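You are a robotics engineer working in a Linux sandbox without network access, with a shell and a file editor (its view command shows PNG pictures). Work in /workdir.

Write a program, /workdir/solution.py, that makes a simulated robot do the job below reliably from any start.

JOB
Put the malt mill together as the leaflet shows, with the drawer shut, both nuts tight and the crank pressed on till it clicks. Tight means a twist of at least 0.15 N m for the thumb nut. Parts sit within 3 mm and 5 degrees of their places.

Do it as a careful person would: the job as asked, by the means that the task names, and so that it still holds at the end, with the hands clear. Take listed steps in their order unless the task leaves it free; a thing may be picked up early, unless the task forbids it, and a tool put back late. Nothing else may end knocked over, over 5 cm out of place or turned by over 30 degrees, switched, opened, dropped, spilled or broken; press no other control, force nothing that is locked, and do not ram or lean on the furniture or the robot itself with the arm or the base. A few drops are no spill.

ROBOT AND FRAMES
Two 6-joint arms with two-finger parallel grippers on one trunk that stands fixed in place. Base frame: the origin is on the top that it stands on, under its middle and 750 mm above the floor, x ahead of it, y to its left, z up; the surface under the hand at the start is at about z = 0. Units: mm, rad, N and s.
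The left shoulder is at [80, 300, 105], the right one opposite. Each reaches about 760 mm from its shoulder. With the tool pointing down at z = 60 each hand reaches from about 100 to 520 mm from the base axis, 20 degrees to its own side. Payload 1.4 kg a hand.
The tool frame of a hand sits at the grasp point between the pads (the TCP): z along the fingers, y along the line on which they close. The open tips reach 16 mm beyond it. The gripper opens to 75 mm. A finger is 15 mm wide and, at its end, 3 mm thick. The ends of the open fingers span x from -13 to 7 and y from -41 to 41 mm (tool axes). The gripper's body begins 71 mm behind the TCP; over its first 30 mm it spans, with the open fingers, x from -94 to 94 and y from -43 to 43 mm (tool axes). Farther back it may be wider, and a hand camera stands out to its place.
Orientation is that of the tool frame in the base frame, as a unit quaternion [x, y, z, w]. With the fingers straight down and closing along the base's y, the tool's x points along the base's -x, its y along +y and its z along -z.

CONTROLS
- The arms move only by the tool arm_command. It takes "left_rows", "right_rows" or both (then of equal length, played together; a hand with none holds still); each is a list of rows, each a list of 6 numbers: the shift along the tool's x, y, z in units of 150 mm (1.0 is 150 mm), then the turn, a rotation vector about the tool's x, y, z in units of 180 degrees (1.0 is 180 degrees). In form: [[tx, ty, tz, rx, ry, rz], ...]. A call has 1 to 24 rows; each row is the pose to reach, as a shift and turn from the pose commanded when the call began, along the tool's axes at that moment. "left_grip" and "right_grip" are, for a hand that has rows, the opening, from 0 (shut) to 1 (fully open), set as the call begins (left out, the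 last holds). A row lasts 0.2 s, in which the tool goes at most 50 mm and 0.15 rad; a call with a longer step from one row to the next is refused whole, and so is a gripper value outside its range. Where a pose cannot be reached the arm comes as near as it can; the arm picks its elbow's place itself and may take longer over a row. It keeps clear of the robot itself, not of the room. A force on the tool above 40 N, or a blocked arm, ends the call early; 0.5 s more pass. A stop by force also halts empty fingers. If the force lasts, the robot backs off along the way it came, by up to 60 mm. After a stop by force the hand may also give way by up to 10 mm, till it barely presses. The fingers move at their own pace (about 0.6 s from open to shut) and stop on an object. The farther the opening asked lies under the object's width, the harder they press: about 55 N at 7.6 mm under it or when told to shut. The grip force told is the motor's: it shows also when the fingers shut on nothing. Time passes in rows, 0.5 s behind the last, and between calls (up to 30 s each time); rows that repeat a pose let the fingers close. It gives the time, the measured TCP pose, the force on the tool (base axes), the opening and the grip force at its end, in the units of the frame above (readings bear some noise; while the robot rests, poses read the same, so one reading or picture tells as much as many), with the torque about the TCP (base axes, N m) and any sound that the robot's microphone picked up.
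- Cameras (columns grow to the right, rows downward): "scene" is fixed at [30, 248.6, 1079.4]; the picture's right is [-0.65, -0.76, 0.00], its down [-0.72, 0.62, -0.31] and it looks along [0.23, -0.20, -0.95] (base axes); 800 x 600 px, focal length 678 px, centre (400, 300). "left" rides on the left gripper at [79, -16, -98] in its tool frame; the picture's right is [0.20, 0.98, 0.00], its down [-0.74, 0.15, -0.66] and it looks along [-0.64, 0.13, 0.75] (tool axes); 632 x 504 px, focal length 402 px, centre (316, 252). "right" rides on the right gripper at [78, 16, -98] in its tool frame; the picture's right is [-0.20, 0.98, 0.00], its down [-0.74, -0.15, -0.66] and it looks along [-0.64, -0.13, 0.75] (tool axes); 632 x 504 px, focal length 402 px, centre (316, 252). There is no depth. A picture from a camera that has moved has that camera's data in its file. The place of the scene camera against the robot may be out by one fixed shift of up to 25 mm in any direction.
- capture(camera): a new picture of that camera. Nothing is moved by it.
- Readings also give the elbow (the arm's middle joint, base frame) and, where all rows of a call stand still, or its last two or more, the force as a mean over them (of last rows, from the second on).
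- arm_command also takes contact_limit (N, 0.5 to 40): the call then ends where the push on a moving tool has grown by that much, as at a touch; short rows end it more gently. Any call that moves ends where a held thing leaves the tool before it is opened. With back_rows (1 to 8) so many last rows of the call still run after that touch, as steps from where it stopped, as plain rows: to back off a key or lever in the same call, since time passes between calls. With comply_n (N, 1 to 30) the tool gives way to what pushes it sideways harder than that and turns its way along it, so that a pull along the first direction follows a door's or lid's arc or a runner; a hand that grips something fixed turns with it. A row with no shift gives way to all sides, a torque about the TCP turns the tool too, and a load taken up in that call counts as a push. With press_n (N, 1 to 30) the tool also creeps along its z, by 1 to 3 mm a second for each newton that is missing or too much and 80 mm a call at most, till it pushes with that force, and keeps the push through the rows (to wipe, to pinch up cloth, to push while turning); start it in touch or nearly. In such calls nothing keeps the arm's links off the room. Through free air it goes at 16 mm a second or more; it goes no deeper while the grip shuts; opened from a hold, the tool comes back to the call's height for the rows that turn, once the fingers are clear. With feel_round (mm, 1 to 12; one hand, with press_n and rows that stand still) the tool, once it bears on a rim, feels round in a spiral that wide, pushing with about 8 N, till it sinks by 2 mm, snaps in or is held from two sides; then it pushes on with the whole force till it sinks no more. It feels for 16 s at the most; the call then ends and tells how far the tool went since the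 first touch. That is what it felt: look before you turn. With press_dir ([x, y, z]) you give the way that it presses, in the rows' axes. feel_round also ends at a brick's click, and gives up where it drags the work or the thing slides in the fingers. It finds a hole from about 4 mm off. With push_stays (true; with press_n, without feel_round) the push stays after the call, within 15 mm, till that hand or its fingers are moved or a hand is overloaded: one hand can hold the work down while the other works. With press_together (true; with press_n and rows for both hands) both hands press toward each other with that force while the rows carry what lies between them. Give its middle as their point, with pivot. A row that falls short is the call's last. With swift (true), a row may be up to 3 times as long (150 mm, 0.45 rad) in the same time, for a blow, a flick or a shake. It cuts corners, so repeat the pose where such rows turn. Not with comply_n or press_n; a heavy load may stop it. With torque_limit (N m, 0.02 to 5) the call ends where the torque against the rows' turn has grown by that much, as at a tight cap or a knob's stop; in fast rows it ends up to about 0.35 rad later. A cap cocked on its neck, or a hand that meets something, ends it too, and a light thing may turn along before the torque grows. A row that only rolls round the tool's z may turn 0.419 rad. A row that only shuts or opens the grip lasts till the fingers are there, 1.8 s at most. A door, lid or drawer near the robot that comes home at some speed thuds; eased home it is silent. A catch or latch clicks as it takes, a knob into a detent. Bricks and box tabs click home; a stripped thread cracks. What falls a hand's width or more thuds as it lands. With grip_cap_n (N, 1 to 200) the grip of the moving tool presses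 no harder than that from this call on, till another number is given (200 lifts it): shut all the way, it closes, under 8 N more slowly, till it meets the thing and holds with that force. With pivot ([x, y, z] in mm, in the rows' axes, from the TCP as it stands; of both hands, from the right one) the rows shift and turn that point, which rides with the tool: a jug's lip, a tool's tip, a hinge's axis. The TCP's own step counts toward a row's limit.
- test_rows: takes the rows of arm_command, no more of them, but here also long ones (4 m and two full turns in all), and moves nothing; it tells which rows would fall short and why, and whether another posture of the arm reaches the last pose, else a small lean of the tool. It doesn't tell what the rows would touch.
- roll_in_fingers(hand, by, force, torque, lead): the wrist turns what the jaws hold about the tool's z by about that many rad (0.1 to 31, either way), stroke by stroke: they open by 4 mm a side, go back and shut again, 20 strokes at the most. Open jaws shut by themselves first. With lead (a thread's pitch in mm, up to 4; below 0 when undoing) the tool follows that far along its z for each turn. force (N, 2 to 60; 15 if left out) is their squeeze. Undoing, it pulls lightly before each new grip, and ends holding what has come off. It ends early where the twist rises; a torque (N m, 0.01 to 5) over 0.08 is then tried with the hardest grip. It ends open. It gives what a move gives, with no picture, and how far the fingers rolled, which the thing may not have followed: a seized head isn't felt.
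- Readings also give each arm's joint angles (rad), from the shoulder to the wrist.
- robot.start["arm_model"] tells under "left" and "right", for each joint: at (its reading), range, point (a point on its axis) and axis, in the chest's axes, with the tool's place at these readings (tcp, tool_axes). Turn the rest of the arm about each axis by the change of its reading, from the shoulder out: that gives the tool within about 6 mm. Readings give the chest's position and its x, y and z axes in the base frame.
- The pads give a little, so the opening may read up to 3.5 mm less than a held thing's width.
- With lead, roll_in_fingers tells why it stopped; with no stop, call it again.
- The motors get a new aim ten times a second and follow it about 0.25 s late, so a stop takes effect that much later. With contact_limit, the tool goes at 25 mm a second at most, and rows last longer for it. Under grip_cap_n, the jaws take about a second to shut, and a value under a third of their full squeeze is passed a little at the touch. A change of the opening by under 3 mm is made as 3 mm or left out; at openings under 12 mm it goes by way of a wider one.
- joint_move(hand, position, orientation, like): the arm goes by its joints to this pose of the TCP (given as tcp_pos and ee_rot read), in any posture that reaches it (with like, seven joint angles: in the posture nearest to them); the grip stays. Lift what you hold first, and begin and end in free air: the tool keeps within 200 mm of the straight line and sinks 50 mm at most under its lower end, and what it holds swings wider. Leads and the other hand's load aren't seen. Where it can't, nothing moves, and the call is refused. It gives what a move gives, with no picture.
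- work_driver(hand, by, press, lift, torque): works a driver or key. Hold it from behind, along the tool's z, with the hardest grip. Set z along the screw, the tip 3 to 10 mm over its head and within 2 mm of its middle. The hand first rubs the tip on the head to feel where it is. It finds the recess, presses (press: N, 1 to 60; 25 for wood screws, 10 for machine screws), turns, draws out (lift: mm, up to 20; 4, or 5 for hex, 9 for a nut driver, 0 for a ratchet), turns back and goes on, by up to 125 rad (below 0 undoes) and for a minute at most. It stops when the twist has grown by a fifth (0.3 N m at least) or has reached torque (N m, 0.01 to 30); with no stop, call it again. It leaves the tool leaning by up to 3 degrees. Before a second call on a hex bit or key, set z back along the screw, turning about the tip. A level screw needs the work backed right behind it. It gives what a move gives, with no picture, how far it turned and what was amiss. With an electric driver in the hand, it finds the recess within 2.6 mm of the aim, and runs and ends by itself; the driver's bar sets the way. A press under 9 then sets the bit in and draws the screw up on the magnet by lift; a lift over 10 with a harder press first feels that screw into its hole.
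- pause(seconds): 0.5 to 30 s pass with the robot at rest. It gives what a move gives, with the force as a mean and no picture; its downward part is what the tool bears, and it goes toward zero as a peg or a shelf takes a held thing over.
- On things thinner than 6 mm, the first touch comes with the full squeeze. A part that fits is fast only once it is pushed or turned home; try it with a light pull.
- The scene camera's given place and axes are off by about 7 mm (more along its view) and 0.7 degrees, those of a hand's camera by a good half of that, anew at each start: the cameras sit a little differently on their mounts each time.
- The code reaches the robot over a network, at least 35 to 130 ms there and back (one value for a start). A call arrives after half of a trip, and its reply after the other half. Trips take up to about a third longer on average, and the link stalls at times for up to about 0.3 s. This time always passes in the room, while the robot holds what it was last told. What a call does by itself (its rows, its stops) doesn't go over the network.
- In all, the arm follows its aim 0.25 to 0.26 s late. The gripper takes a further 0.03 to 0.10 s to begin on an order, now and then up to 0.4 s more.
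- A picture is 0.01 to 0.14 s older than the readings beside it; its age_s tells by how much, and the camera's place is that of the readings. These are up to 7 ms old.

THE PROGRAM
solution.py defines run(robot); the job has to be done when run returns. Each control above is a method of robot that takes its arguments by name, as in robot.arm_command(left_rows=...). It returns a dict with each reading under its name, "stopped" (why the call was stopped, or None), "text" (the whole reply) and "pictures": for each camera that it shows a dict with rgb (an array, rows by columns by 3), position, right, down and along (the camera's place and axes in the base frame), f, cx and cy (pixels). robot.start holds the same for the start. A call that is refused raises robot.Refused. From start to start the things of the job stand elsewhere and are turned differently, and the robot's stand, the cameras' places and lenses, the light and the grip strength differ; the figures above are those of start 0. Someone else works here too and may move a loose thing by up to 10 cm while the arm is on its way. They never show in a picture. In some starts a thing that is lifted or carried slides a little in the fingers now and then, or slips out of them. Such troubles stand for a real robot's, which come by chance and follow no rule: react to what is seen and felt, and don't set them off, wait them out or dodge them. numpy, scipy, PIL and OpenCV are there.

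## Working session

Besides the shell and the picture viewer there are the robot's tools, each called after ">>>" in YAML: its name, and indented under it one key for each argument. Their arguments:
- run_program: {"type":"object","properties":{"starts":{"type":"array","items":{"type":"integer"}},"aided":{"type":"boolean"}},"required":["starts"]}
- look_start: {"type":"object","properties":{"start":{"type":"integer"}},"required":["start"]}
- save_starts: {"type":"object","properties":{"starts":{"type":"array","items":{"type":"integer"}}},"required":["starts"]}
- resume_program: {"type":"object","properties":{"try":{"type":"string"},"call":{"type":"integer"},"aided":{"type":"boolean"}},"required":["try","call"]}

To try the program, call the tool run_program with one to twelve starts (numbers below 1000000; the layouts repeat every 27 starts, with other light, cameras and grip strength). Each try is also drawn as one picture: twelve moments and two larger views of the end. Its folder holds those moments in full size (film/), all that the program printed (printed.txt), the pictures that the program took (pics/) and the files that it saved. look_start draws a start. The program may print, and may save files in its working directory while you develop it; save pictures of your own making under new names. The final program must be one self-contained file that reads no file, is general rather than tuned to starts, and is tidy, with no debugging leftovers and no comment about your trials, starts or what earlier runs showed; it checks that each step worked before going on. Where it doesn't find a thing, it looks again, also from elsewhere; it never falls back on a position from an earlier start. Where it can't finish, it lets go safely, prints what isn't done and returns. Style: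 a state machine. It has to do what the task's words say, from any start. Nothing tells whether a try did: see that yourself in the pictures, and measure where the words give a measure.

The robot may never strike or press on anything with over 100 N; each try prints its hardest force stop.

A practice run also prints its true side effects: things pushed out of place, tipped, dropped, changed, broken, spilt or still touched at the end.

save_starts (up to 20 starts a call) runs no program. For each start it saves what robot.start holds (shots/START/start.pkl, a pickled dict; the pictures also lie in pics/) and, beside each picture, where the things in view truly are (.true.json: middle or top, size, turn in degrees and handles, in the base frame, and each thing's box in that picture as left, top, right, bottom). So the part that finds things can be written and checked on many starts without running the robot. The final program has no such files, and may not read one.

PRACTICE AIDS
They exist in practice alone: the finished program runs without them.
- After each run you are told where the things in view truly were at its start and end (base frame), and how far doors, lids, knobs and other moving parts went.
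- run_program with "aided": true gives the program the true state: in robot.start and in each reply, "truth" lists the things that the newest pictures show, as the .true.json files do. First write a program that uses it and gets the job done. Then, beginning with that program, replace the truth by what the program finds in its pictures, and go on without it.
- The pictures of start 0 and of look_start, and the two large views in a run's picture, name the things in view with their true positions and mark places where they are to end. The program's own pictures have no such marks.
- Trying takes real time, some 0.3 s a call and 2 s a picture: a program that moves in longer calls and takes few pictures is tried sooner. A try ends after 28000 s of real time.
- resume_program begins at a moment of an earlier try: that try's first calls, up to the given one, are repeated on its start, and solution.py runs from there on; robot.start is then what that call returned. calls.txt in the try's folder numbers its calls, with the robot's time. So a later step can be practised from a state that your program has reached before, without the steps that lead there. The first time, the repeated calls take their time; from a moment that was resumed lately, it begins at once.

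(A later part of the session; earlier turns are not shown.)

```bash
cd /workdir; cat src/80_skills.py
```

```text
# --------------------------------------------------------------------------------------- skills

SWEEP = 80 * DEG              # the first stroke on a nut
FRAME_FRICTION = 14
PITCH, NUT_TORQUE = 1.0, 0.25
DRAWER_ENTRY = [(4, -6, 4, 1), (4, 7, 4, 1), (-4, 7, -1, 1), (-5, 9, -2.5, 0.5), (-5, 13, -3, 0), (-4, 20, -2, 0), (1.4, 30, 1, 0)]


def drawer_at_mouth(side_gap, depth, top_gap, skew):
    """The drawer's pose on the frame, given by how an upper back corner stands in the mouth and how far that corner leads."""
    return pose((71.5 - side_gap, depth - 60, 60.4 - top_gap), skew * np.array([-12, 0, 8]) * DEG) @ pose((-70.1, -54.3, -51.1))


class Worker(World):
    """The world, and the skills that change it."""

    def survey(self):
        views = []
        with self.wary(UNEXPLORED):
            for hand in self.hands:
                self.rise(hand)
            for hand in self.hands:
                self.park(hand)
            for hand in self.hands:
                own = self.tour(hand, TABLE_SPOTS[TABLE_SPOTS[:, 1] * hand.side > -130], 11)
                self.park(hand)
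                self.learn_mount(own[::2])
                views += own
        self.make_out(views)

    def make_out(self, views):
        """Finds the things in the views, the large ones first, which calibrate the arms for the small ones."""
        for view in views:
            view.place()
            view.overlook([])
        if not self.first_sight(views):
            raise Setback("the frame is not found")
        self.calibrate(views, [self.frame], ((0.6, 0.45), (0.45, 0.4), (0.3, 0.4), (0.25, 0.35)))
        self.face_frame(views)
        self.find(self.leaflet, views, (520, -250), (720, 250))
        large = [self.drawer, self.lid, self.hopper]
        for thing in large:
            self.find(thing, views)
        for board, side in zip(self.boards, (-1, 1)):
            self.find(board, views, (200, 275 * side - 175), (450, 275 * side + 175))
        self.calibrate(views, large + self.boards, ((0.3, 0.35), (0.15, 0.3)))
        self.explored = True
        for thing in (*large, *self.rollers, self.crank, *self.caps, *self.nuts):
            if not thing.known and not self.find(thing, views):
                with contextlib.suppress(Setback):
                    self.relocate(thing)

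    def neighbours(self, thing, point):
        """The other things that come near the point."""
        return [other for other in self.things if other.known and not other.rides_on(thing) and other is not self.leaflet
                and other.shape.heights(apply(inv(other.pose), point)[None]).min() < 50]

    def pick(self, move, thing):
        hand, pinch = move.hand, move.pinch
        if not hand.other.load:
            self.park(hand.other)
        hand.grip(pinch.wide)
        hand.travel(hand.model.solve(thing.pose @ move.grasp @ back(APPROACH)))
        for distance in (15, 0):
            tool = thing.pose @ move.grasp
            seen = self.look(hand, *self.neighbours(thing, tool[:3, 3]) * (distance > 0), thing)
            if not hand.other.load and (thing not in seen if distance else thing.denied):
                hand.withdraw(hand.pose, APPROACH - 15 - 2 * distance)
                self.miss(thing)
            tool = thing.pose @ move.grasp
            if np.isinf(pick_costs(hand, thing, pinch, tool[None], need=0)[0]):
                hand.withdraw(hand.pose, APPROACH - 15 - 2 * distance)
                raise Setback(f"the {thing.name} has to be taken another way")
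            hand.line(tool @ back(distance), 10)
        arrived = (inv(hand.pose) @ tool)[2, 3] < 5
        if arrived:
            hand.settle(tool, 0.8, 2)
            if thing is self.frame:      # it does not give way to the first finger, which must come gently
                hand.grip(0, 25)
            hand.grip(0)
        if not arrived or not max(pinch.width - 4.5, 0.4 * pinch.width) < hand.opening < pinch.width + 2:
            hand.relax()
            hand.grip(pinch.wide)
            hand.withdraw(hand.pose, APPROACH)
            thing.doubt(NUDGED)
            raise Setback(f"the fingers missed the {thing.name}")
        to_thing = adjoint(inv(inv(hand.pose) @ thing.pose))
        thing.attach(hand.model, to_thing @ spread((0.4, 1.5, 0.4), np.array([2.5, 1.5, 2.5]) * DEG) @ to_thing.T)
        hand.load, hand.pinch, hand.other.load = thing, pinch, None

    def pass_over(self, passing):
        giver, thing = passing.giving.hand, passing.giving.hand.load
        self.park(giver.other)
        giver.travel(giver.model.solve(passing.place @ inv(thing.local)))
        self.pick(passing.taking, thing)
        giver.grip(giver.pinch.wide)
        giver.withdraw(giver.pose, APPROACH)
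        self.look(giver.other, thing)

    def lift(self, hand, shift):
        top = pose(shift) @ hand.pose
        hand.line(top, 8)
        hand.settle(top, 4, 2)
        self.look(hand, hand.load)

    def guide(self, hand, goal, way, step=4.0, give=np.inf, most=np.inf):
        """Takes the tool along `way` to the pose `goal` in short steps, making up for the lag after each.

        It stops where it trails by `give` mm or pushes with `most` N, and returns how far it is short of the goal.
        """
        hand.spring = np.zeros(6)
        for _ in range(60):
            left = (goal[:3, 3] - hand.pose[:3, 3]) @ way
            if TRACE and (VERBOSE or left < 0.4 or hand.lag @ way > give): print('      left %.1f' % left, 'off', hand.pose[:3, 3] - goal[:3, 3] + left * way, '%.1f' % (gap(goal, hand.pose)[1] / DEG), 'lag', hand.lag, 'F', hand.force.round())
            if left < 0.4 or hand.lag @ way > give or -hand.force @ way > most:
                break
            aim = pose(-way * max(left - step, 0)) @ goal
            if not hand.line(between(pose(way * min(left, step)) @ hand.pose, aim, 0.6)):
                break
        return (goal[:3, 3] - hand.pose[:3, 3]) @ way

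    def hover(self, move, seat):
        """Brings the load to the outer end of the seat's way, and lines it up by what both cameras see."""
        hand, thing = move.hand, move.hand.load
        things = list(dict.fromkeys([self.frame, seat.base, thing]))

        def tool(distance):
            return seat.along(move.home, distance) @ inv(thing.local)

        self.park(hand.other)
        outside = hand.model.solve(tool(seat.length + np.array([15, 10, 5, 0])))
        hand.travel(outside[np.argmax(joint_room(outside) > 0)])
        seen = self.look(hand, *things)
        spot = seat.along(move.home, seat.length)[:3, 3]
        sights = [unit(spot - hand.camera.pose[:3, 3])]
        for _ in range(2):
            seen += self.observe(hand.other, things, spot, [hand.model.solve(tool(move.short))], sights)
            if all(thing in seen for thing in things):
                break
            sights.append(unit(spot - hand.other.camera.pose[:3, 3]))
        if self.frame not in seen:
            self.miss(self.frame)
        hand.line(tool(seat.length), 5)
        self.look(hand, *things)
        hand.settle(tool(seat.length), 1.2)

    def insert(self, move, seat, within=1.5):
        """Feeds the load into the seat; where it catches, it is drawn back a little and aimed anew."""
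        hand, thing = move.hand, move.hand.load
        way, aside = seat.way_in, np.zeros(3)
        for attempt in range(8):
            left = self.guide(hand, pose(aside) @ seat.along(move.home, move.short) @ inv(thing.local), way, give=3 + 3 * norm(way[:2]))
            if left < within:
                return
            for eye in (hand.other, hand):
                self.look(eye, *dict.fromkeys([self.frame, seat.base, thing]))
            if TRACE: print('    caught', log(inv(seat.along(move.home, move.short + left)) @ thing.pose) * np.repeat([1, 57.3], 3))
            hand.relax()
            hand.line(pose(-3 * way) @ hand.pose)
            aside = np.cross(way, RANDOM.normal(size=3)) * 0.15 * attempt
            hand.settle(pose(aside) @ seat.along(move.home, move.short + left + 3) @ inv(thing.local), 1.2)
        raise Setback(f"the {thing.name} does not go in")

    def enter_drawer(self, move, seat):
        """Leads the drawer in by an upper back corner, rests that in the mouth's corner and swings the rest in after it."""
        hand, way = move.hand, seat.way_in
        tools = self.frame.pose @ np.array([drawer_at_mouth(*stage) for stage in DRAWER_ENTRY]) @ inv(self.drawer.local)
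        hand.settle(tools[0], 1.2)
        hand.follow(hand.model.solve(tools[1:]), 0.12)
        for _ in range(3):
            left = (seat.along(move.home, move.short)[:3, 3] - self.drawer.pose[:3, 3]) @ way
            if TRACE: print('      left %.1f' % left, log(inv(seat.along(move.home, move.short + left)) @ self.drawer.pose) * np.repeat([1, 57.3], 3), 'F', hand.force.round())
            if left < 4:
                return
            hand.line(pose(min(left, 10) * way) @ hand.pose, 4)
        if left > 14:
            raise Setback("the drawer does not go in")

    def release(self, hand, onto, noise, retreat=RETREAT):
        thing, tool = hand.load, hand.pose
        hand.relax()
        thing.attach(onto, noise)
        hand.load = None
        hand.grip(hand.pinch.loose)
        hand.settle(tool, 1.5, 1)
        hand.withdraw(tool, retreat)

    def rests(self, thing):
        """Poses at which the thing can be put down, on the most open spots: a row for each side that it can lie on."""
        spots = np.array(list(itertools.product(range(140, 461, 10), range(-460, 461, 10), [0.0])))
        reach = norm((thing.shape.corners - thing.shape.pieces[0].mean(0))[:, :2]).max()
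        room = Floor(self.obstacles([thing]), over_boards=True).room(spots) - reach
        for board in self.boards:
            if board.known:
                outside = (np.abs(apply(inv(board.pose), spots))[:, :2] - board.shape.high[:2]).max(1)
                spots[outside < 0, 2] = board.pose[2, 3] + BOARD_TOP
                room[np.abs(outside) < 0.8 * reach + 5] = -np.inf
        worth = np.minimum(room, 45) + 0.4 * np.minimum(room, 130) - 0.08 * np.abs(norm(np.abs(spots[:, :2]) - LINK_ENDS[0, :2]) - 300) - 0.03 * norm(spots - thing.middle)
        chosen = []
        while len(chosen) < 7 and (not chosen or room[worth.argmax()] > 8 and worth.max() > -np.inf):
            chosen.append(spots[worth.argmax()])
            worth[norm(spots - chosen[-1]) < 110] = -np.inf
        lying = np.array([thing.shape.resting(up, np.inf)[0] for up in thing.shape.ups])
        return (pose(chosen)[:, None] @ about(Z, np.arange(24) * PI / 12)).reshape(-1, 4, 4) @ lying[:, None]

    def set_down(self, move, seat):
        hand, thing = move.hand, move.hand.load
        self.park(hand.other)
        hand.travel(hand.model.solve(seat.along(move.home, seat.length) @ inv(thing.local)))
        self.look(hand, *self.neighbours(thing, move.home[:3, 3]), thing)
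        self.guide(hand, seat.along(move.home, -4) @ inv(thing.local), -Z, give=2.5)
        self.release(hand, None, spread(1, 2 * DEG), APPROACH)
        thing.local = levelled(thing.pose, max(thing.shape.ups, key=lambda up: thing.pose[2, :3] @ up))
        if not self.look(hand, thing):
            thing.lose()

    def touch(self, move, thing):
        """Brings the shut fingertips to stand just before the thing."""
        hand, things = move.hand, dict.fromkeys([self.frame, thing])
        hand.grip(0)
        hand.travel(hand.model.solve(thing.pose @ move.grasp @ back(APPROACH)))
        self.look(hand, *things)
        hand.line(thing.pose @ move.grasp @ back(10), 10)
        self.look(hand, *things)
        hand.settle(thing.pose @ move.grasp, 1.5, 3)

    def push(self, thing, home, out, most):
        """Pushes a thing that is part way in its seat on the frame home with the fingertips, with `most` N at the most."""
        seat = Seat(self.frame, home, out * max((thing.local - home)[:3, 3] @ out, 1))
        move = plan(self.hands, thing, seat, POKES)
        if not move.hand:
            raise Setback(f"no hand can push the {thing.name}")
        hand, way = move.hand, seat.way_in
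        self.park(hand.other)
        self.touch(move, thing)
        left = self.guide(hand, pose((Poke.STAND_OFF + 8) * way) @ seat.along(home, 0) @ move.grasp, way, 6, most=most)
        hand.relax()
        hand.withdraw(pose(-8 * way) @ hand.pose, 20)
        thing.put(pose(max(left - 8, 0) * out) @ home, spread(1 + 2 * np.abs(out), DEG), self.frame)

    def back_up(self, hand):
        """Sets the hand's fingertips against the frame's far end, if they can get there.  Returns whether they did."""
        poke = POKES[FRAME][0]
        costs = pick_costs(hand, self.frame, poke, self.frame.pose @ poke.tools) + poke.cost
        for g in np.argsort(costs)[:min(np.isfinite(costs).sum(), 60)]:
            tool = self.frame.pose @ poke.tools[g]
            if hand.clearance(hand.model.solve(tool @ back(np.array([0, APPROACH]))), 0, self.mill).min() > 25:
                self.touch(Move(0, hand, poke, poke.tools[g], None, 0), self.frame)
                way = self.frame.pose[:3, 0]
                self.guide(hand, pose((Poke.STAND_OFF + 4) * way) @ self.frame.pose @ poke.tools[g], way, most=6)
                return True
        return False

    def press_on(self, move, seat):
        """Sets the crank on its shaft and presses ever harder till it clicks, the other hand pressing back on the frame."""
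        hand, way, self.sounds = move.hand, seat.way_in, ""
        self.insert(move, seat)
        backed = self.back_up(hand.other)
        start = hand.pose[:3, 3]
        try:
            for _ in range(20):
                push = -hand.force @ way
                if TRACE: print('      press %.1f %.1f' % (push, hand.other.force @ way), hand.pose[:3, 3] - start, hand.force.round())
                if "snap" in self.sounds or "click" in self.sounds:
                    return
                if push > 36 or (hand.pose[:3, 3] - start) @ way > 30:
                    break
                if backed and hand.other.force @ way < push - 9:
                    hand.other.bear(-4 * way, hand.other.pose[:3, 3] + 16 * hand.other.pose[:3, 2])
                hand.bear(3.5 * way, self.crank.pose[:3, 3])
            raise Setback("the crank does not click")
        finally:
            hand.relax(0.5)
            if backed:
                hand.other.relax()
                hand.other.withdraw(pose(8 * way) @ hand.other.pose, RETREAT)
            hand.relax()

    def drag(self, path):
        """Slides the frame by one of its rails along as much of the path as one grasp allows."""
        frame, best = self.frame, (0, 0)
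        for hand, pinch in itertools.product(self.hands, PINCHES[FRAME]):
            costs = pick_costs(hand, frame, pinch, frame.pose @ pinch.tools) + pinch.cost
            tools = path[::3] @ pinch.tools[:, None]
            strains, q = strain(hand, np.stack([tools, tools @ back(APPROACH)], 2))
            gains = np.isfinite(np.cumsum(strains, 1)).sum(1) - costs - 0.2 * np.where(np.isfinite(strains), strains, 0).max(1)
            for g in np.argsort(-gains)[:8]:
                if gains[g] > -np.inf:
                    postures = q[g, :max(np.isfinite(np.cumsum(strains[g])).sum(), 1), 0]
                    count = np.cumprod(hand.clearance(postures, pinch.wide, [*self.mill, hand.other]) > 5).sum()
                    best = max(best, (gains[g] - len(postures) + count + 20, count, Move(0, hand, pinch, pinch.tools[g], None, 0)), key=lambda option: option[0])
        if best[1] < 2:
            raise Setback("no hand can slide the frame")
        _, count, move = best
        hand, start = move.hand, frame.pose
        self.pick(move, frame)
        path = (path if count == len(path[::3]) else path[:3 * count - 2]) @ inv(start) @ frame.pose
        grasp, more_force, more_twist = inv(frame.local), np.zeros(3), 0
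        try:
            for k in range(0, len(path) - 1, 3):
                part = path[k:k + 4]
                shift, turn = (part[-1] - part[0])[:3, 3], log(inv(part[0]) @ part[-1])[5] * Slides.ARM
                force, twist = (FRAME_FRICTION * value / np.hypot(norm(shift), turn) for value in (shift, turn))
                twist = (twist * Slides.ARM + np.cross(frame.pose[:3, 3] - hand.pose[:3, 3], force)[2]) / 1000
                moved = hand.exert(part[1:] @ grasp, force + more_force, (twist + more_twist) * Z)
                # The frame stays flat, however the tool gives; the lag tells how much more push it takes.
                aim = part[-1] @ grasp
                lag, askew = (aim - hand.pose)[:3, 3], log(aim @ inv(hand.pose))[3:]
                frame.local = inv(hand.pose) @ pose(aim[:3, 3] - lag * (1, 1, 0), -askew * Z) @ pose(-aim[:3, 3]) @ part[-1]
                more_force, more_twist = more_force + 0.25 * lag * (1, 1, 0), more_twist + 3 * askew[2]
                if TRACE: print('      drag lag', lag, askew / DEG, 'F', (force + more_force).round(), '%.1f' % (twist + more_twist), 'read', hand.force.round(), hand.torque, '%.1f' % hand.opening, dev_truth(self, frame))
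                if not moved or norm(askew) > 9 * DEG or norm(lag) > 25 or lag[2] < -7 or norm(more_force) > 20:
                    raise Setback("the frame does not slide as it should")
        finally:
            if hand.load:
                for _ in range(2):
                    hand.exert((frame.pose @ grasp)[None], np.zeros(3))
                hand.spring = np.zeros(6)
                frame.local = inv(hand.pose) @ pose(-frame.pose[2, 3] * Z) @ levelled(frame.pose)
                self.release(hand, None, spread(3, 3 * DEG), APPROACH)
                self.leave(frame)
                self.look(hand, frame)

    def twist(self, hand, axis, angle, pace=1.3):
        """Turns the tool clockwise round the z of the pose `axis`, bearing down a little.  Returns whether the twist grew tight."""
        shares = np.linspace(0, 1, 13)[1:]
        tools = axis @ pose(np.outer(shares, -Z), np.outer(shares, -angle * Z)) @ inv(axis) @ hand.pose
        return not hand.follow(hand.model.solve(tools), pace, torque_limit=NUT_TORQUE) and "torque" in hand.stopped

    def best_stroke(self, nut, home):
        """The Move that takes a nut, on its way down to `home`, where a long clockwise stroke begins, and that stroke's angle."""
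        pinch, step, best = PINCHES[NUT][0], 5 * DEG, (0, NO_MOVE, 0)
        grasps = about(Z, -np.arange(72) * step) @ pinch.tools[np.abs(pinch.tools[:, 0, 1]) > 0.999][:, None]
        tools = home @ pose(np.outer([0, 8], Z)) @ grasps[:, :, None]
        for hand in self.hands:
            costs, q = strain(hand, tools)
            rows = joint_room(q).min(-1) > 0.07
            costs[~rows] = np.inf
            if rows.any():
                costs[rows] += crowding(hand, q[rows, :1], pinch.wide, [nut], 1.5)
                gains = np.arange(40) - 0.3 * np.cumsum(np.stack([np.roll(costs, -k, 1) for k in range(40)], -1), -1)
                gains[np.isinf(strain(hand, tools @ back(RETREAT))[0])] = -np.inf
                g, start, count = np.unravel_index(gains.argmax(), gains.shape)
                best = max(best, (gains.max(), Move(0, hand, pinch, grasps[g, start], None, 0), count * step), key=lambda option: option[0])
        if best[2] < 45 * DEG:
            raise Setback("no hand can turn the nut")
        return best[1:]

    def screw(self, nut, home):
        """Runs a nut down its stud to `home` on the frame, stroke by stroke, till two strokes running stop at the full twist."""
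        move, sweep = self.best_stroke(nut, self.frame.pose @ home)
        hand, width, stops = move.hand, move.pinch.width, 0
        if TRACE: print('   stroke', hand.name, sweep / DEG, lean(move.grasp))

        def axis():
            return self.frame.pose @ pose(max((nut.local - home)[2, 3], 0) * Z) @ home

        self.park(hand.other)
        hand.grip(move.pinch.wide)
        hand.travel(hand.model.solve(axis() @ move.grasp @ back(RETREAT)))
        self.look(hand, self.frame, nut)
        hand.line(axis() @ move.grasp, 8)
        try:
            for count in range(int(11 * 2 * PI / sweep)):
                if count % 4 == 0:
                    self.look(hand, self.frame, nut)
                    if TRACE: print('      nut', count, (nut.local - home)[:3, 3], [t['centre'][2] for t in self.robot.now if 'nut' in t['name']], hand.force.round())
                hand.settle(axis() @ move.grasp, 2.5, 2)
                hand.grip(0)
                if not width - 4 < hand.opening < width + 2:
                    raise Setback("the fingers missed the nut")
                start = hand.pose
                stops = (stops + 1) * (self.twist(hand, axis(), 30 * DEG, 0.4) if stops else self.twist(hand, axis(), sweep))
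                turned = gap(start, hand.pose)[1]
                nut.local = pose(-turned * PITCH / (2 * PI) * Z) @ nut.local
                nut.doubt(spread((0, 0, 0.15), 0))
                if stops == 2:
                    return
                hand.grip(move.pinch.wide - 4)
                hand.follow(hand.model.solve(axis() @ about(Z, np.linspace(-turned, 0, 13)[1:]) @ move.grasp), 1.3)
            raise Setback("the nut does not come tight")
        finally:
            hand.grip(move.pinch.wide)
            hand.follow([hand.raised(hand.q, 25)], 0.3)
```

```bash
cd /workdir; cat src/90_job.py; cat src/dev_hooks.py; cat build.sh; cat dev/lg.sh
```

```text
# ------------------------------------------------------------------------------------------ job

DRAWER_HOME, CRANK_HOME = pose((0, -9.7, 7.9)), pose((91.8, -SLOT_Y, AXLE_Z))
ROLLS = about(X, np.arange(-2, 3) * PI / 12)
TURNS = np.arange(-12, 12) * PI / 12


class Task:
    """One step of the leaflet: any one of the `parts` goes into the seat, by the skill `feed`, and is then made fast."""

    def __init__(self, label, parts, seat, feed, fasten=None, within=2.8):
        self.label, self.parts, self.seat, self.feed, self.fasten, self.within = label, parts, seat, feed, fasten, within
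        self.part, self.fed, self.done, self.effort = None, False, False, 0

    def misfit(self):
        """The nearest of the seat's poses, and how far the part is from it in mm and rad, leaving out turns that do not matter."""
        local, homes = inv(self.seat.base.pose) @ self.part.pose, self.seat.poses
        axes = [X] if self.part.shape is CRANK else [X, Y, Z] if self.part.shape.spin is None else [self.part.shape.spin]
        home = homes[gap(homes, local)[1].argmin()]
        return home, norm((local - home)[:3, 3]), max(norm((local - home)[:3, :3] @ axis) for axis in axes)


class Job(Worker):
    """The state machine: each state is a method that returns the next one."""
    PATIENCE = 90     # the effort spent on one task: a state counts 1, a setback 8

    def __init__(self, robot):
        super().__init__(robot)
        self.tasks = self.list_tasks()
        self.task, self.move, self.stand, self.stood_for = self.tasks[0], None, None, None
        self.misses = 0      # how often the present grasp has been tried at the seat
        self.state = self.look_round

    def list_tasks(self):
        frame, (drive, short) = self.frame, self.rollers
        slot_shorts = [0, 6, 11, 15, 18, 21]
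        return [
            Task("the drawer", [self.drawer],
                 Seat(frame, DRAWER_HOME, -122 * Y, [45, 55, 65], detours=inv(DRAWER_HOME) @ drawer_at_mouth(*DRAWER_ENTRY[0])),
                 self.enter_drawer, self.shut_drawer),
            Task("the drive roller", [drive], Seat(frame, pose((0, -SLOT_Y, AXLE_Z)) @ ROLLS, 46 * Z, slot_shorts), self.insert),
            Task("the short roller", [short], Seat(frame, pose((0, SLOT_Y, AXLE_Z)) @ HALF_TURN[:, None] @ ROLLS, 46 * Z, slot_shorts), self.insert),
            *(Task("a bearing cap", self.caps, Seat(frame, pose((x, 0, CHEEK_TOP)) @ HALF_TURN, 26 * Z, [0, 3, 6, 9]), self.insert)
              for x in (-STUD_X, STUD_X)),
            *(Task("a thumb nut", self.nuts, Seat(frame, pose((x, 0, 152.2)) @ about(Z, TURNS), 19 * Z, [8], detours=about(Z, -SWEEP), lean=50 * DEG),
                   self.start_nut, self.screw, 1.6) for x in (-STUD_X, STUD_X)),
            Task("the crank", [self.crank], Seat(drive, pose(92.3 * X) @ about(X, TURNS), 20 * X, [3], np.abs(TURNS)), self.press_on),
            Task("the hopper", [self.hopper], Seat(frame, pose(LEDGE_Z * Z) @ HALF_TURN, 82 * Z), self.insert),
            Task("the lid", [self.lid], Seat(self.hopper, pose(143 * Z) @ QUARTER_TURNS, 19 * Z), self.insert)]

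    def run(self):
        while self.state:
            if TRACE: dev_state(self)
            self.task.effort += 1
            try:
                self.state = self.state()
            except Exception as setback:
                if TRACE and not isinstance(setback, Setback): __import__('traceback').print_exc(file=sys.stdout)
                print(f"{self.task.label}: {setback}")
                self.task.effort += 8
                self.state = self.choose
            if self.task.effort > self.PATIENCE and self.state == self.choose and not self.task.done:
                self.state = self.give_up

    @property
    def holder(self):
        return next((hand for hand in self.hands if hand.load), None)

    # ---- states

    def look_round(self):
        self.survey()
        return self.choose

    def choose(self):
        """Works out, from what is known, what is to be done next."""
        if not self.explored:
            return self.look_round
        task = next((task for task in self.tasks if not task.done), None)
        if not task and self.task is not self.tasks[0]:
            self.task = self.tasks[0]      # the drawer may have crept out meanwhile
            self.drawer.doubt(spread((0.3, 2, 0.3), 0.3 * DEG))
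            return self.check
        if not task:
            return self.finish
        self.task = task
        if not self.frame.known:
            self.relocate(self.frame)
        if self.holder:
            return self.carry
        if task.fed:
            return self.fasten if task.fasten else self.check
        task.parts = [part for part in task.parts if part not in self.fitted]
        for part in task.parts:
            if not part.known:
                self.relocate(part)
        if task in self.tasks[:2] and self.stood_for is not task:
            return self.stand_frame
        return self.fetch

    def stand_frame(self):
        """Slides the frame to where the drawer can be put in, and then to where the rest of the work is within reach."""
        slides = Slides(self.obstacles(self.mill), self.frame.pose)
        if self.stand is None:
            work = self.work_stand(slides)
            self.stand = slides.stands[self.drawer_stand(slides, work) if self.task is self.tasks[0] else work]
            if TRACE: print('   stand', self.stand[:2, 3], log(self.stand)[5] / DEG, 'from', self.frame.pose[:2, 3], log(self.frame.pose)[5] / DEG)
        far, turn = gap(self.frame.pose, self.stand)
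        if far < 12 and turn < 7 * DEG:
            self.stand, self.stood_for = None, self.task
            return self.choose
        self.drag(slides.path(slides.nearest(self.stand)))
        return self.choose

    def fetch(self):
        """Picks up a part, with a grasp that takes it to its seat or else to a stopover."""
        task = self.task
        for thing in (*task.parts, task.seat.base):
            if thing.shape.spin is X:
                thing.relabel(about(X, np.arctan2(-thing.pose[2, 1], thing.pose[2, 2])))
        move, part = min(((plan(self.hands, part, task.seat), part) for part in task.parts), key=lambda option: option[0].cost)
        for thing in task.parts if move.cost > 2 * REGRASP_COST else []:
            option = cheapest([plan(self.hands, thing, stopovers(self.hands, thing, self.rests(thing), task.seat)),
                               *(plan_handover(hand, thing, task.seat) for hand in self.hands)])
            if option.cost < min(move.cost, NO_WAY):
                move, part = option, thing
        if not move.hand:
            self.miss(task.parts[task.effort % len(task.parts)])
        if TRACE: print('   fetch', part.name, '%.1f' % move.cost, move.hand.name, move.grasp[:3, 3], 'lean', lean(part.pose @ move.grasp), 'stopover' if move.cost > 6 else move.short)
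        task.part, self.misses = part, 0
        seated = part.rides_on(self.frame)
        self.pick(move, part)
        self.lift(move.hand, -task.seat.length * task.seat.way_in if seated else LIFT * Z)
        return self.carry

    def carry(self):
        """Takes what is held to its seat; if that cannot be done well, passes it to the other hand or puts it down to be taken anew."""
        hand, thing, seat = self.holder, self.holder.load, self.task.seat
        self.move = plan_held(hand, seat) if self.misses < 2 else NO_MOVE
        if self.move.cost > 2 * REGRASP_COST:
            rests = stopovers(self.hands, thing, self.rests(thing), seat)
            stopover = plan_held(hand, rests)
            passing = handover(thing, [Move(0, hand, hand.pinch, inv(thing.local), None, 0)] * (self.misses < 2), seat)
            if TRACE: print('   regrasp %.1f stopover %.1f passing %.1f' % (self.move.cost, stopover.cost, passing.cost), *([stopover.home[:3, 3], stopover.home[2, :3]] if stopover.hand else []))
            if passing.cost < min(stopover.cost, self.move.cost):
                self.misses += 1
                self.pass_over(passing)
                self.misses = 0
                return self.carry
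            if stopover.cost < self.move.cost:
                self.set_down(stopover, rests)
                return self.choose
        if np.isinf(self.move.cost):
            raise Setback("no place is found to put it down")
        self.misses += 1
        self.hover(self.move, seat)
        return self.feed

    def feed(self):
        task, move, seat, part = self.task, self.move, self.task.seat, self.task.part
        try:
            task.feed(move, seat)
        except Setback:
            if move.hand.load:
                move.hand.relax()
                left = (seat.along(move.home, seat.length) - part.pose)[:3, 3] @ seat.way_in
                self.lift(move.hand, left * seat.way_in)
            raise
        task.fed = True
        self.release(move.hand, self.frame, spread(0.7, DEG))
        if task.fasten:
            self.look(move.hand.other, self.frame, part)
            return self.fasten
        if part is self.crank:
            part.put(CRANK_HOME, spread(1.5, np.array([10, 1.5, 1.5]) * DEG), self.frame)
        else:
            part.put(move.home, spread(1.5, 1.5 * DEG), seat.base)
        return self.check

    def fasten(self):
        self.task.fasten(self.task.part, self.task.misfit()[0])
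        return self.check

    def check(self):
        """Measures the part on the mill, from as many places as it takes to be sure."""
        task, part, sights = self.task, self.task.part, []
        task.done, self.fitted = False, [thing for thing in self.fitted if thing is not part]
        for k, hand in enumerate(3 * sorted(self.hands, key=lambda hand: norm(hand.pose[:3, 3] - part.middle))):
            if k >= 2:
                self.park(hand.other)
            if part in (self.look(hand, self.frame, part) if k < 2 else self.observe(hand, [self.frame, part], part.middle, away_from=sights)):
                sights.append(unit(part.middle - hand.camera.pose[:3, 3]))
            home, far, turn = task.misfit()
            if k and sights and far < 0.7 * task.within and turn < 3 * DEG and np.trace(self.belief.cov(part.seen_from(self.frame)[1])[:3, :3]) < 1.5:
                break
        if not sights:
            part.lose()
            task.fed = False
            raise Setback("it is not in its seat")
        if TRACE: print('   check', k, len(sights), log(inv(task.seat.base.pose @ home) @ part.pose) * np.repeat([1, 57.3], 3))
        if far > task.within or turn > 4.5 * DEG:
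            task.fed = bool(task.fasten)
            raise Setback(f"it sits {far:.0f} mm and {turn / DEG:.0f} degrees off")
        if part.shape.spin is X:
            part.put(home, spread(0.4, 0.3 * DEG), self.frame)
        task.done = True
        self.fitted.append(part)
        return self.choose

    def give_up(self):
        """Puts down what is held and clears the hands."""
        with contextlib.suppress(Setback):
            if self.holder:
                seat = Seat(None, self.rests(self.holder.load), 25 * Z)
                move = plan_held(self.holder, seat)
                if np.isfinite(move.cost):
                    self.set_down(move, seat)
        return self.finish

    def finish(self):
        for hand in self.hands:
            with contextlib.suppress(Setback):
                self.park(hand)
        left = [task.label for task in self.tasks if not task.done]
        print("Not done: " + ", ".join(left) + "." if left else "The mill is put together.")

    # ---- where the frame is to stand

    def work_stand(self, slides):
        """The arm beside the rollers works best with the frame's length across its reach and the crank's end ahead."""
        side = np.sign(self.rollers[0].pose[1, 3]) if self.rollers[0].known else -1
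        out = slides.stands[:, :2, 3] - LINK_ENDS[0, :2] * (1, side)
        askew = np.arccos(np.clip((unit(out) * (slides.stands @ about(Z, -side * 80 * DEG))[:, :2, 0]).sum(1), -1, 1))
        return np.argmin(((norm(out) - 320) / 60) ** 2 + (askew / (15 * DEG)) ** 2 + (15 / np.maximum(slides.room, 1)) ** 2
                         + (np.maximum(190 - slides.stands[:, 0, 3], 0) / 30) ** 2 + slides.costs / 600)

    def drawer_stand(self, slides, work):
        """A stand, little off the way to the stand `work`, with room and reach for the drawer before its mouth."""
        room = np.minimum(slides.floor.room_round(slides.stands, (-75, 85), (-205, -60)), slides.room - 5)
        costs = np.where(room > 4, (slides.costs + slides.costs_from(work)) / 150 + 8 / np.maximum(room, 4), np.inf)
        best = np.inf, None
        for _ in range(50):
            k = costs.argmin()
            if costs[k] + 3.5 > best[0] or np.isinf(costs[k]):
                break
            with self.frame.supposed(slides.stands[k]):
                cost = costs[k] + min(plan(self.hands, self.drawer, self.task.seat).cost, 12)
                with self.drawer.supposed(self.task.seat.along(DRAWER_HOME, 55)):
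                    cost += plan(self.hands, self.drawer, Seat(self.frame, DRAWER_HOME, -55 * Y), POKES).cost
            best = min(best, (cost, k), key=lambda option: option[0])
            far, turn = gap(slides.stands[np.isfinite(costs)], slides.stands[k])
            costs[np.nonzero(np.isfinite(costs))[0][(far < 45) & (turn < 15 * DEG)]] = np.inf
        if best[1] is None:
            raise Setback("there is no room for it before the frame")
        return best[1]

    # ---- what some parts need beyond that

    def shut_drawer(self, drawer, home):
        self.push(drawer, home, -Y, 12)

    def start_nut(self, move, seat):
        self.insert(move, seat, 3)
        self.twist(move.hand, self.frame.pose @ move.home, SWEEP, 0.8)


def run(robot):
    Job(robot).run()


# ======================================================================= development only
import os, pickle, sys, time, glob
np.set_printoptions(precision=1, suppress=True, linewidth=190)
class Spy:
    """Counts calls, keeps truth and a light log."""
    def __init__(s, robot):
        s.robot, s.start, s.Refused, s.calls, s.log, s.last, s.now = robot, robot.start, robot.Refused, 0, [], robot.start, []
        s.note(robot.start)
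    def note(s, r):
        if r.get('truth'): s.now = r['truth']
    def __getattr__(s, name):
        if name.startswith('__') or name in ('robot', 'now'): raise AttributeError(name)
        def call(**kw):
            r = getattr(s.robot, name)(**kw); s.calls += 1; s.note(r)
            if name not in ('test_rows', 'capture'):
                s.last = r
                extra = {a: b for a, b in r.items() if a not in s.start and not any(w in a for w in ('joints allow', 'mean force', 'stops so far', 'stopped in', 'truth'))}
                if r['stopped'] or extra: print('  !', s.calls, str(r['stopped'])[:150], str(extra)[:260])
            return r
        return call
def dev_names(w):
    return {**{id(t): ('thing', i) for i, t in enumerate(w.things)}, **{id(h.model): ('model', i) for i, h in enumerate(w.hands)}}
class DevPickler(pickle.Pickler):
    def persistent_id(s, o):
        if isinstance(o, Spy): return 'spy'
        if isinstance(o, type) and globals().get(o.__name__) is o and o.__module__ == World.__module__: return 'class:' + o.__name__
        if isinstance(o, Shape): return 'shape:' + next((k for k, v in globals().items() if v is o), '')
        if isinstance(o, Pinch): return next('pinch:%d:%d' % (i, j) for i, l in enumerate(PINCHES.values()) for j, p in enumerate(l) if p is o)
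        if isinstance(o, (View, Fit, Poke)): return 'none'
def dev_load(path, spy):
    for n in ('feed_nut', 'press_crank'):
        if not hasattr(Job, n): setattr(Job, n, lambda s: 0)
    class U(pickle.Unpickler):
        def persistent_load(s, k):
            a = k.split(':')
            if a[0] == 'pinch': return list(PINCHES.values())[int(a[1])][int(a[2])]
            return spy if k == 'spy' else None if k == 'none' else globals().get(a[1])
    calls, w = U(open(path, 'rb')).load(); spy.calls = calls
    w.views = []; w.sounds = ''
    for h in w.hands: h.__dict__.pop('lag', 0)
    return w
def checkpoint(w, label):
    r = w.robot.pause(seconds=0.5); [h.take_readings(r) for h in w.hands]
    DevPickler(open('ck_%d_%.2f.pkl' % (w.robot.calls, r['t']), 'wb')).dump((w.robot.calls, w))
    print('== CK', label, 'call', w.robot.calls, 't %.0f real %.0f' % (r['t'], time.time() - T0))
def dev_world(robot, kind):
    spy = Spy(robot)
    if robot.start['t'] < 1: return kind(spy), False
    found = []
    for f in glob.glob('/workdir/runs/*/ck_*.pkl'):
        if abs(float(f.split('_')[-1][:-4]) - robot.start['t']) < 1.5:
            w = dev_load(f, spy); found.append((sum(norm(h.told_pose[:3, 3] - robot.start[h.name + '_tcp_pos']) for h in w.hands), -os.path.getmtime(f), f))
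    f = min(found)[2]; w = dev_load(f, spy); [h.take_readings(robot.start) for h in w.hands]; print('resumed', f, round(min(found)[0], 1)); return w, True
T0 = time.time(); VERBOSE = False
def dev_draw(view, solids, name, scale=2):
    im = cv2.resize(np.ascontiguousarray(view.rgb[:, :, ::-1]), None, fx=scale, fy=scale, interpolation=cv2.INTER_CUBIC)
    for k, (sh, T) in enumerate(solids):
        I = sh.seen_edges(apply(inv(T), view.camera[:3, 3])); I = I[view.unhidden(apply(T, sh.edges[I]), view.blockers(solids[:k] + solids[k + 1:] + view.intruders))]
        for p in (view.lens.pixels(apply(inv(view.camera) @ T, sh.edges[I])) + .5) * scale: cv2.circle(im, (int(p[0]), int(p[1])), 1, (0, 0, 255), -1)
    cv2.imwrite(name, im)
def dev_trace(view, thing, fit):
    w = view.hand.world
    if not w.explored: return
    if not fit.good or fit.quality < .4 or norm(fit.off[:3]) > 2.5 or norm(fit.off[3:]) > 1.5 * DEG: print('    see', w.robot.calls, view.hand.name[0], thing.name, 'q %.2f a %d slack %.1f' % (fit.quality, fit.amount, fit.slack), fit.off * np.repeat([1, 57.3], 3), '' if fit.good else 'BAD')
    dev_draw(view, w.solids(), 'v%03d.jpg' % w.robot.calls)
    pickle.dump(dict(rgb=view.rgb, camera=view.camera, tool=view.tool, f=view.lens.f, opening=view.opening, things={t.name: t.pose for t in w.things if t.known}), open('v%03d.pkl' % w.robot.calls, 'wb'))
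TRACE = dev_trace
def tr(r, n): return [(t['centre'], t['yaw'], t['tilt']) for t in r.now if n in t['name']]
def err(t, home): return log(inv(home) @ t.local) * np.repeat([1, 57.3], 3)
def lean(T): return round(np.degrees(np.arccos(-T[2, 2])))
def dev_state(w):
    sys.stdout = LOG
    if w.state.__name__ in CK and not isinstance(w.robot.robot, FAKES): checkpoint(w, w.state.__name__ + ' ' + w.task.label)
CK = ('fetch', 'stand_frame', 'feed', 'fasten'); FAKES = ()
def run(robot):
    w, resumed = dev_world(robot, Job)
    if resumed: dev_renew(w)
    w.run()
def dev_renew(w):
    """New task table for an old checkpoint."""
    old, k, state, move, stood = w.tasks, w.tasks.index(w.task), w.state.__name__, w.move, w.stood_for and w.tasks.index(w.stood_for)
    w.tasks = w.list_tasks(); w.task = w.tasks[k]; w.stood_for = None if stood is None else w.tasks[stood]
    for a, b in zip(old, w.tasks): b.part, b.done, b.parts, b.fed = a.part, a.done, a.parts, getattr(a, 'fed', False)
    w.misses = 0; w.state = getattr(w, state); w.sounds = ''; w.fitted = [t.part for t in w.tasks if t.done]
def dev_truth(w, thing):
    if not DEEP: return ''
    w.robot.capture(camera='scene'); t = [t for t in w.robot.now if 'frame' in t['name']][0]
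    return 'true %s %s %s est %s %.1f' % (t['centre'], t['yaw'], t['tilt'], thing.pose[:2, 3], log(thing.pose)[5] / DEG)
DEEP = False
def dev_found(w, thing, fits):
    thing.merits = [round(float(f.merit), 2) for f in fits[:3]]
    if not DEEP is None: print('   find', thing.name, thing.merits, *([apply(fits[0].pose, thing.shape.middle).round(), fits[0].pose[2, :3], round(fits[0].amount)] if fits else []))
def dev_travel(hand, goal):
    far, turn = gap(hand.pose, hand.model.tool(goal))
    if far > 10 or turn > 2.5 * DEG: print('    travel off', hand.world.robot.calls, hand.name, '%.0f mm %.1f' % (far, turn / DEG), (hand.model.q - goal) / DEG, goal / DEG)
class Log:
    def __init__(s): s.f, s.out = None, sys.stdout
    def write(s, t):
        s.f = s.f or open('log.txt', 'a'); s.f.write(t); s.f.flush()
        if t.startswith(('the ', 'a ', 'The', 'Not', 'Traceback')): s.out.write(t[:110] + '\n')
    def flush(s): pass
LOG = Log()
#!/bin/bash
# build.sh [dev files..]: joins src/NN_*.py (+ dev files) into solution.py
cd /workdir; cat src/[0-9]*.py > solution.py
if [ $# -gt 0 ]; then cat src/dev_hooks.py >> solution.py; for f in "$@"; do cat src/dev_$f.py >> solution.py; done; fi
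python3 -m py_compile solution.py
#!/bin/bash
# lg.sh RUN [from [to]]: compact log
grep -vE "^    see |^   find|  nut [0-9]|drag lag|press " /workdir/runs/$1/log.txt | sed 's/== CK /CK /; s/ real [0-9]*//; s/  */ /g' | sed -n "${2:-1},${3:-\$}p" | cut -c1-${W:-150}
```

```bash
cd /workdir; ls runs | tail -8; dev/lg.sh 048_start13 | head -190
```

```text
047_start3
047_start5
047_start7
048_start1
048_start13
048_start19
048_start3
048_start7
CK stand_frame the drawer call 55 t 139
 stand [345.7 57.6] -74.65805900279558 from [295.7 57.6] -54.65805955771178
CK stand_frame the drawer call 78 t 171
CK fetch the drawer call 79 t 173
 fetch drawer 1.6 left [-16.8 -54.2 46.4] lean 37 55.0
the drawer: the drawer is not where it was
CK fetch the drawer call 93 t 203
 fetch drawer 1.4 left [-16.1 -54.2 46.8] lean 23 55.0
CK feed the drawer call 115 t 241
 left 21.1 [ 0.5 -0. 1.1 -0.4 0.1 0.4] F [-1. -2. 2.]
 left 11.2 [ 0.2 -0. 1.2 -0.3 -0.1 0.1] F [-2. -1. 0.]
 left 1.2 [ 0.1 0. 1.2 -0.4 -0. 0.2] F [-2. 2. -1.]
CK fasten the drawer call 127 t 260
 check 1 1 [-0.3 0.4 0.4 0.3 -0.4 -0.2]
CK stand_frame the drive roller call 154 t 290
 stand [195.6 15.4] -15.386511622007626 from [335.6 55.4] -75.38651145926126
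CK stand_frame the drive roller call 182 t 326
CK fetch the drive roller call 183 t 328
 fetch drive roller 1.0 right [-1.4 0. 10.9] lean 8 0.0
CK feed the drive roller call 206 t 362
 left 0.3 off [-0.1 -0.5 -0. ] 0.2 lag [ 1.6 1.8 -2.9] F [ 1. -1. 5.]
 check 1 1 [-0.5 0.4 1. -0. 0.4 -0.1]
CK fetch the short roller call 228 t 382
 fetch short roller 2.6 left [ 0. -5.5 9.5] lean 30 0.0
CK feed the short roller call 253 t 423
 left 28.6 off [-0.8 -0.2 -0. ] 0.2 lag [ 1.4 0.9 -3.6] F [ 2. -1. -5.]
 caught [ 0.8 -0.5 -0.9 -0. -0. -0.1]
 left 0.6 off [-1.1 -0.4 -0. ] 0.7 lag [ 3.2 0.2 -3.4] F [1. 2. 1.]
 check 2 1 [ 0.5 0. 0.9 -0. -1.4 -0.5]
CK fetch a bearing cap call 285 t 454
 fetch cap 2 1.8 right [ 0. -8.6 18.6] lean 15 3.0
 ! 301 None {'left hand out of reach, approached as far as the arm can': 'row 17 (row 17: the arm would meet the other arm; short by 8.0 mm and 0.035 
a bearing cap: a move was refused: row 1 steps farther than a row can; nothing moved
CK feed a bearing cap call 309 t 491
 left 16.4 off [-0.7 -1.1 -0. ] 0.3 lag [ 1.3 1.9 -5.2] F [1. 1. 8.]
 caught [-0.5 1.6 0.1 -0.3 0.1 0. ]
 left 16.2 off [-0.4 -1.4 -0. ] 0.1 lag [ 0.9 1.9 -4.3] F [ 0. 2. 10.]
 caught [-0.4 2. 0.3 -0. 0.1 0. ]
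 left -0.0 off [0.2 0.6 0. ] 0.2 lag [-0.6 -2.5 0.4] F [1. 4. 0.]
 check 1 1 [-0.4 -0.7 -0.1 -0. -0.1 -0.1]
CK fetch a bearing cap call 338 t 513
 fetch cap 1 2.3 right [ 0. 33.4 18.6] lean 16 3.0
CK feed a bearing cap call 359 t 540
 left -0.6 off [0.3 0.2 0. ] 0.2 lag [ 0.2 -2. 0.2] F [ 0. 2. -1.]
 check 1 2 [ 0. 0.1 -0.3 -0.2 1.4 -0.1]
CK fetch a thumb nut call 372 t 551
 fetch nut 1 4.4 right [ 2.1 -3.6 12.6] lean 19 8.0
 travel off 373 left 12 mm 3.3 [-2.2 0.6 -0.1 2.4 -1.8 -2.9] [-14.3 -25.8 83.1 71.6 90. 0. ]
Traceback (most recent call last):
 File "solution.py", line 2289, in run
 self.state = self.state()
 ~~~~~~~~~~^^
 File "solution.py", line 2376, in carry
 passing = handover(thing, [Move(0, hand, hand.pinch, inv(thing.local), None, 0)] * (self.misses < 2), seat)
 File "solution.py", line 1750, in handover
 places = pose(RANDOM.uniform(MEETING_LOW, MEETING_HIGH, (3000, 3)), Rotation.from_quat(RANDOM.normal(size=(3000, 4))).as_rotvec())
 ~~~~~~~~~~~~~~^^^^^^^^^^^^^^^^^^^^^^^^^^^^^^^^^^^^^^
 File "numpy/random/_generator.pyx", line 1104, in numpy.random._generator.Generator.uniform
ValueError: operands could not be broadcast together with shapes (3,) (2,) 
a thumb nut: operands could not be broadcast together with shapes (3,) (2,) 
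Traceback (most recent call last):
 File "solution.py", line 2289, in run
 self.state = self.state()
 ~~~~~~~~~~^^
 File "solution.py", line 2376, in carry
 passing = handover(thing, [Move(0, hand, hand.pinch, inv(thing.local), None, 0)] * (self.misses < 2), seat)
 File "solution.py", line 1750, in handover
 places = pose(RANDOM.uniform(MEETING_LOW, MEETING_HIGH, (3000, 3)), Rotation.from_quat(RANDOM.normal(size=(3000, 4))).as_rotvec())
 ~~~~~~~~~~~~~~^^^^^^^^^^^^^^^^^^^^^^^^^^^^^^^^^^^^^^
 File "numpy/random/_generator.pyx", line 1104, in numpy.random._generator.Generator.uniform
ValueError: operands could not be broadcast together with shapes (3,) (2,) 
a thumb nut: operands could not be broadcast together with shapes (3,) (2,) 
Traceback (most recent call last):
 File "solution.py", line 2289, in run
 self.state = self.state()
 ~~~~~~~~~~^^
 File "solution.py", line 2376, in carry
 passing = handover(thing, [Move(0, hand, hand.pinch, inv(thing.local), None, 0)] * (self.misses < 2), seat)
 File "solution.py", line 1750, in handover
 places = pose(RANDOM.uniform(MEETING_LOW, MEETING_HIGH, (3000, 3)), Rotation.from_quat(RANDOM.normal(size=(3000, 4))).as_rotvec())
 ~~~~~~~~~~~~~~^^^^^^^^^^^^^^^^^^^^^^^^^^^^^^^^^^^^^^
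 File "numpy/random/_generator.pyx", line 1104, in numpy.random._generator.Generator.uniform
ValueError: operands could not be broadcast together with shapes (3,) (2,) 
a thumb nut: operands could not be broadcast together with shapes (3,) (2,) 
Traceback (most recent call last):
 File "solution.py", line 2289, in run
 self.state = self.state()
 ~~~~~~~~~~^^
 File "solution.py", line 2376, in carry
 passing = handover(thing, [Move(0, hand, hand.pinch, inv(thing.local), None, 0)] * (self.misses < 2), seat)
 File "solution.py", line 1750, in handover
 places = pose(RANDOM.uniform(MEETING_LOW, MEETING_HIGH, (3000, 3)), Rotation.from_quat(RANDOM.normal(size=(3000, 4))).as_rotvec())
 ~~~~~~~~~~~~~~^^^^^^^^^^^^^^^^^^^^^^^^^^^^^^^^^^^^^^
 File "numpy/random/_generator.pyx", line 1104, in numpy.random._generator.Generator.uniform
ValueError: operands could not be broadcast together with shapes (3,) (2,) 
a thumb nut: operands could not be broadcast together with shapes (3,) (2,) 
Traceback (most recent call last):
 File "solution.py", line 2289, in run
 self.state = self.state()
 ~~~~~~~~~~^^
 File "solution.py", line 2376, in carry
 passing = handover(thing, [Move(0, hand, hand.pinch, inv(thing.local), None, 0)] * (self.misses < 2), seat)
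 File "solution.py", line 1750, in handover
 places = pose(RANDOM.uniform(MEETING_LOW, MEETING_HIGH, (3000, 3)), Rotation.from_quat(RANDOM.normal(size=(3000, 4))).as_rotvec())
 ~~~~~~~~~~~~~~^^^^^^^^^^^^^^^^^^^^^^^^^^^^^^^^^^^^^^
 File "numpy/random/_generator.pyx", line 1104, in numpy.random._generator.Generator.uniform
ValueError: operands could not be broadcast together with shapes (3,) (2,) 
a thumb nut: operands could not be broadcast together with shapes (3,) (2,) 
Traceback (most recent call last):
 File "solution.py", line 2289, in run
 self.state = self.state()
 ~~~~~~~~~~^^
 File "solution.py", line 2376, in carry
 passing = handover(thing, [Move(0, hand, hand.pinch, inv(thing.local), None, 0)] * (self.misses < 2), seat)
 File "solution.py", line 1750, in handover
 places = pose(RANDOM.uniform(MEETING_LOW, MEETING_HIGH, (3000, 3)), Rotation.from_quat(RANDOM.normal(size=(3000, 4))).as_rotvec())
 ~~~~~~~~~~~~~~^^^^^^^^^^^^^^^^^^^^^^^^^^^^^^^^^^^^^^
 File "numpy/random/_generator.pyx", line 1104, in numpy.random._generator.Generator.uniform
ValueError: operands could not be broadcast together with shapes (3,) (2,) 
a thumb nut: operands could not be broadcast together with shapes (3,) (2,) 
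Traceback (most recent call last):
 File "solution.py", line 2289, in run
 self.state = self.state()
 ~~~~~~~~~~^^
 File "solution.py", line 2376, in carry
 passing = handover(thing, [Move(0, hand, hand.pinch, inv(thing.local), None, 0)] * (self.misses < 2), seat)
 File "solution.py", line 1750, in handover
 places = pose(RANDOM.uniform(MEETING_LOW, MEETING_HIGH, (3000, 3)), Rotation.from_quat(RANDOM.normal(size=(3000, 4))).as_rotvec())
 ~~~~~~~~~~~~~~^^^^^^^^^^^^^^^^^^^^^^^^^^^^^^^^^^^^^^
 File "numpy/random/_generator.pyx", line 1104, in numpy.random._generator.Generator.uniform
ValueError: operands could not be broadcast together with shapes (3,) (2,) 
a thumb nut: operands could not be broadcast together with shapes (3,) (2,) 
Traceback (most recent call last):
 File "solution.py", line 2289, in run
 self.state = self.state()
 ~~~~~~~~~~^^
 File "solution.py", line 2376, in carry
 passing = handover(thing, [Move(0, hand, hand.pinch, inv(thing.local), None, 0)] * (self.misses < 2), seat)
 File "solution.py", line 1750, in handover
 places = pose(RANDOM.uniform(MEETING_LOW, MEETING_HIGH, (3000, 3)), Rotation.from_quat(RANDOM.normal(size=(3000, 4))).as_rotvec())
 ~~~~~~~~~~~~~~^^^^^^^^^^^^^^^^^^^^^^^^^^^^^^^^^^^^^^
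 File "numpy/random/_generator.pyx", line 1104, in numpy.random._generator.Generator.uniform
ValueError: operands could not be broadcast together with shapes (3,) (2,) 
a thumb nut: operands could not be broadcast together with shapes (3,) (2,) 
Traceback (most recent call last):
 File "solution.py", line 2289, in run
 self.state = self.state()
 ~~~~~~~~~~^^
 File "solution.py", line 2376, in carry
 passing = handover(thing, [Move(0, hand, hand.pinch, inv(thing.local), None, 0)] * (self.misses < 2), seat)
 File "solution.py", line 1750, in handover
 places = pose(RANDOM.uniform(MEETING_LOW, MEETING_HIGH, (3000, 3)), Rotation.from_quat(RANDOM.normal(size=(3000, 4))).as_rotvec())
 ~~~~~~~~~~~~~~^^^^^^^^^^^^^^^^^^^^^^^^^^^^^^^^^^^^^^
 File "numpy/random/_generator.pyx", line 1104, in numpy.random._generator.Generator.uniform
ValueError: operands could not be broadcast together with shapes (3,) (2,) 
a thumb nut: operands could not be broadcast together with shapes (3,) (2,) 
Traceback (most recent call last):
 File "solution.py", line 2289, in run
 self.state = self.state()
 ~~~~~~~~~~^^
 File "solution.py", line 2376, in carry
 passing = handover(thing, [Move(0, hand, hand.pinch, inv(thing.local), None, 0)] * (self.misses < 2), seat)
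 File "solution.py", line 1750, in handover
 places = pose(RANDOM.uniform(MEETING_LOW, MEETING_HIGH, (3000, 3)), Rotation.from_quat(RANDOM.normal(size=(3000, 4))).as_rotvec())
 ~~~~~~~~~~~~~~^^^^^^^^^^^^^^^^^^^^^^^^^^^^^^^^^^^^^^
 File "numpy/random/_generator.pyx", line 1104, in numpy.random._generator.Generator.uniform
ValueError: operands could not be broadcast together with shapes (3,) (2,) 
a thumb nut: operands could not be broadcast together with shapes (3,) (2,) 
 left 27.3 off [0.1 0.6 0. ] 0.4 lag [ 0.2 0.6 -2.5] F [ 0. -0. 1.]
Not done: a thumb nut, a thumb nut, the crank, the hopper, the lid.
```

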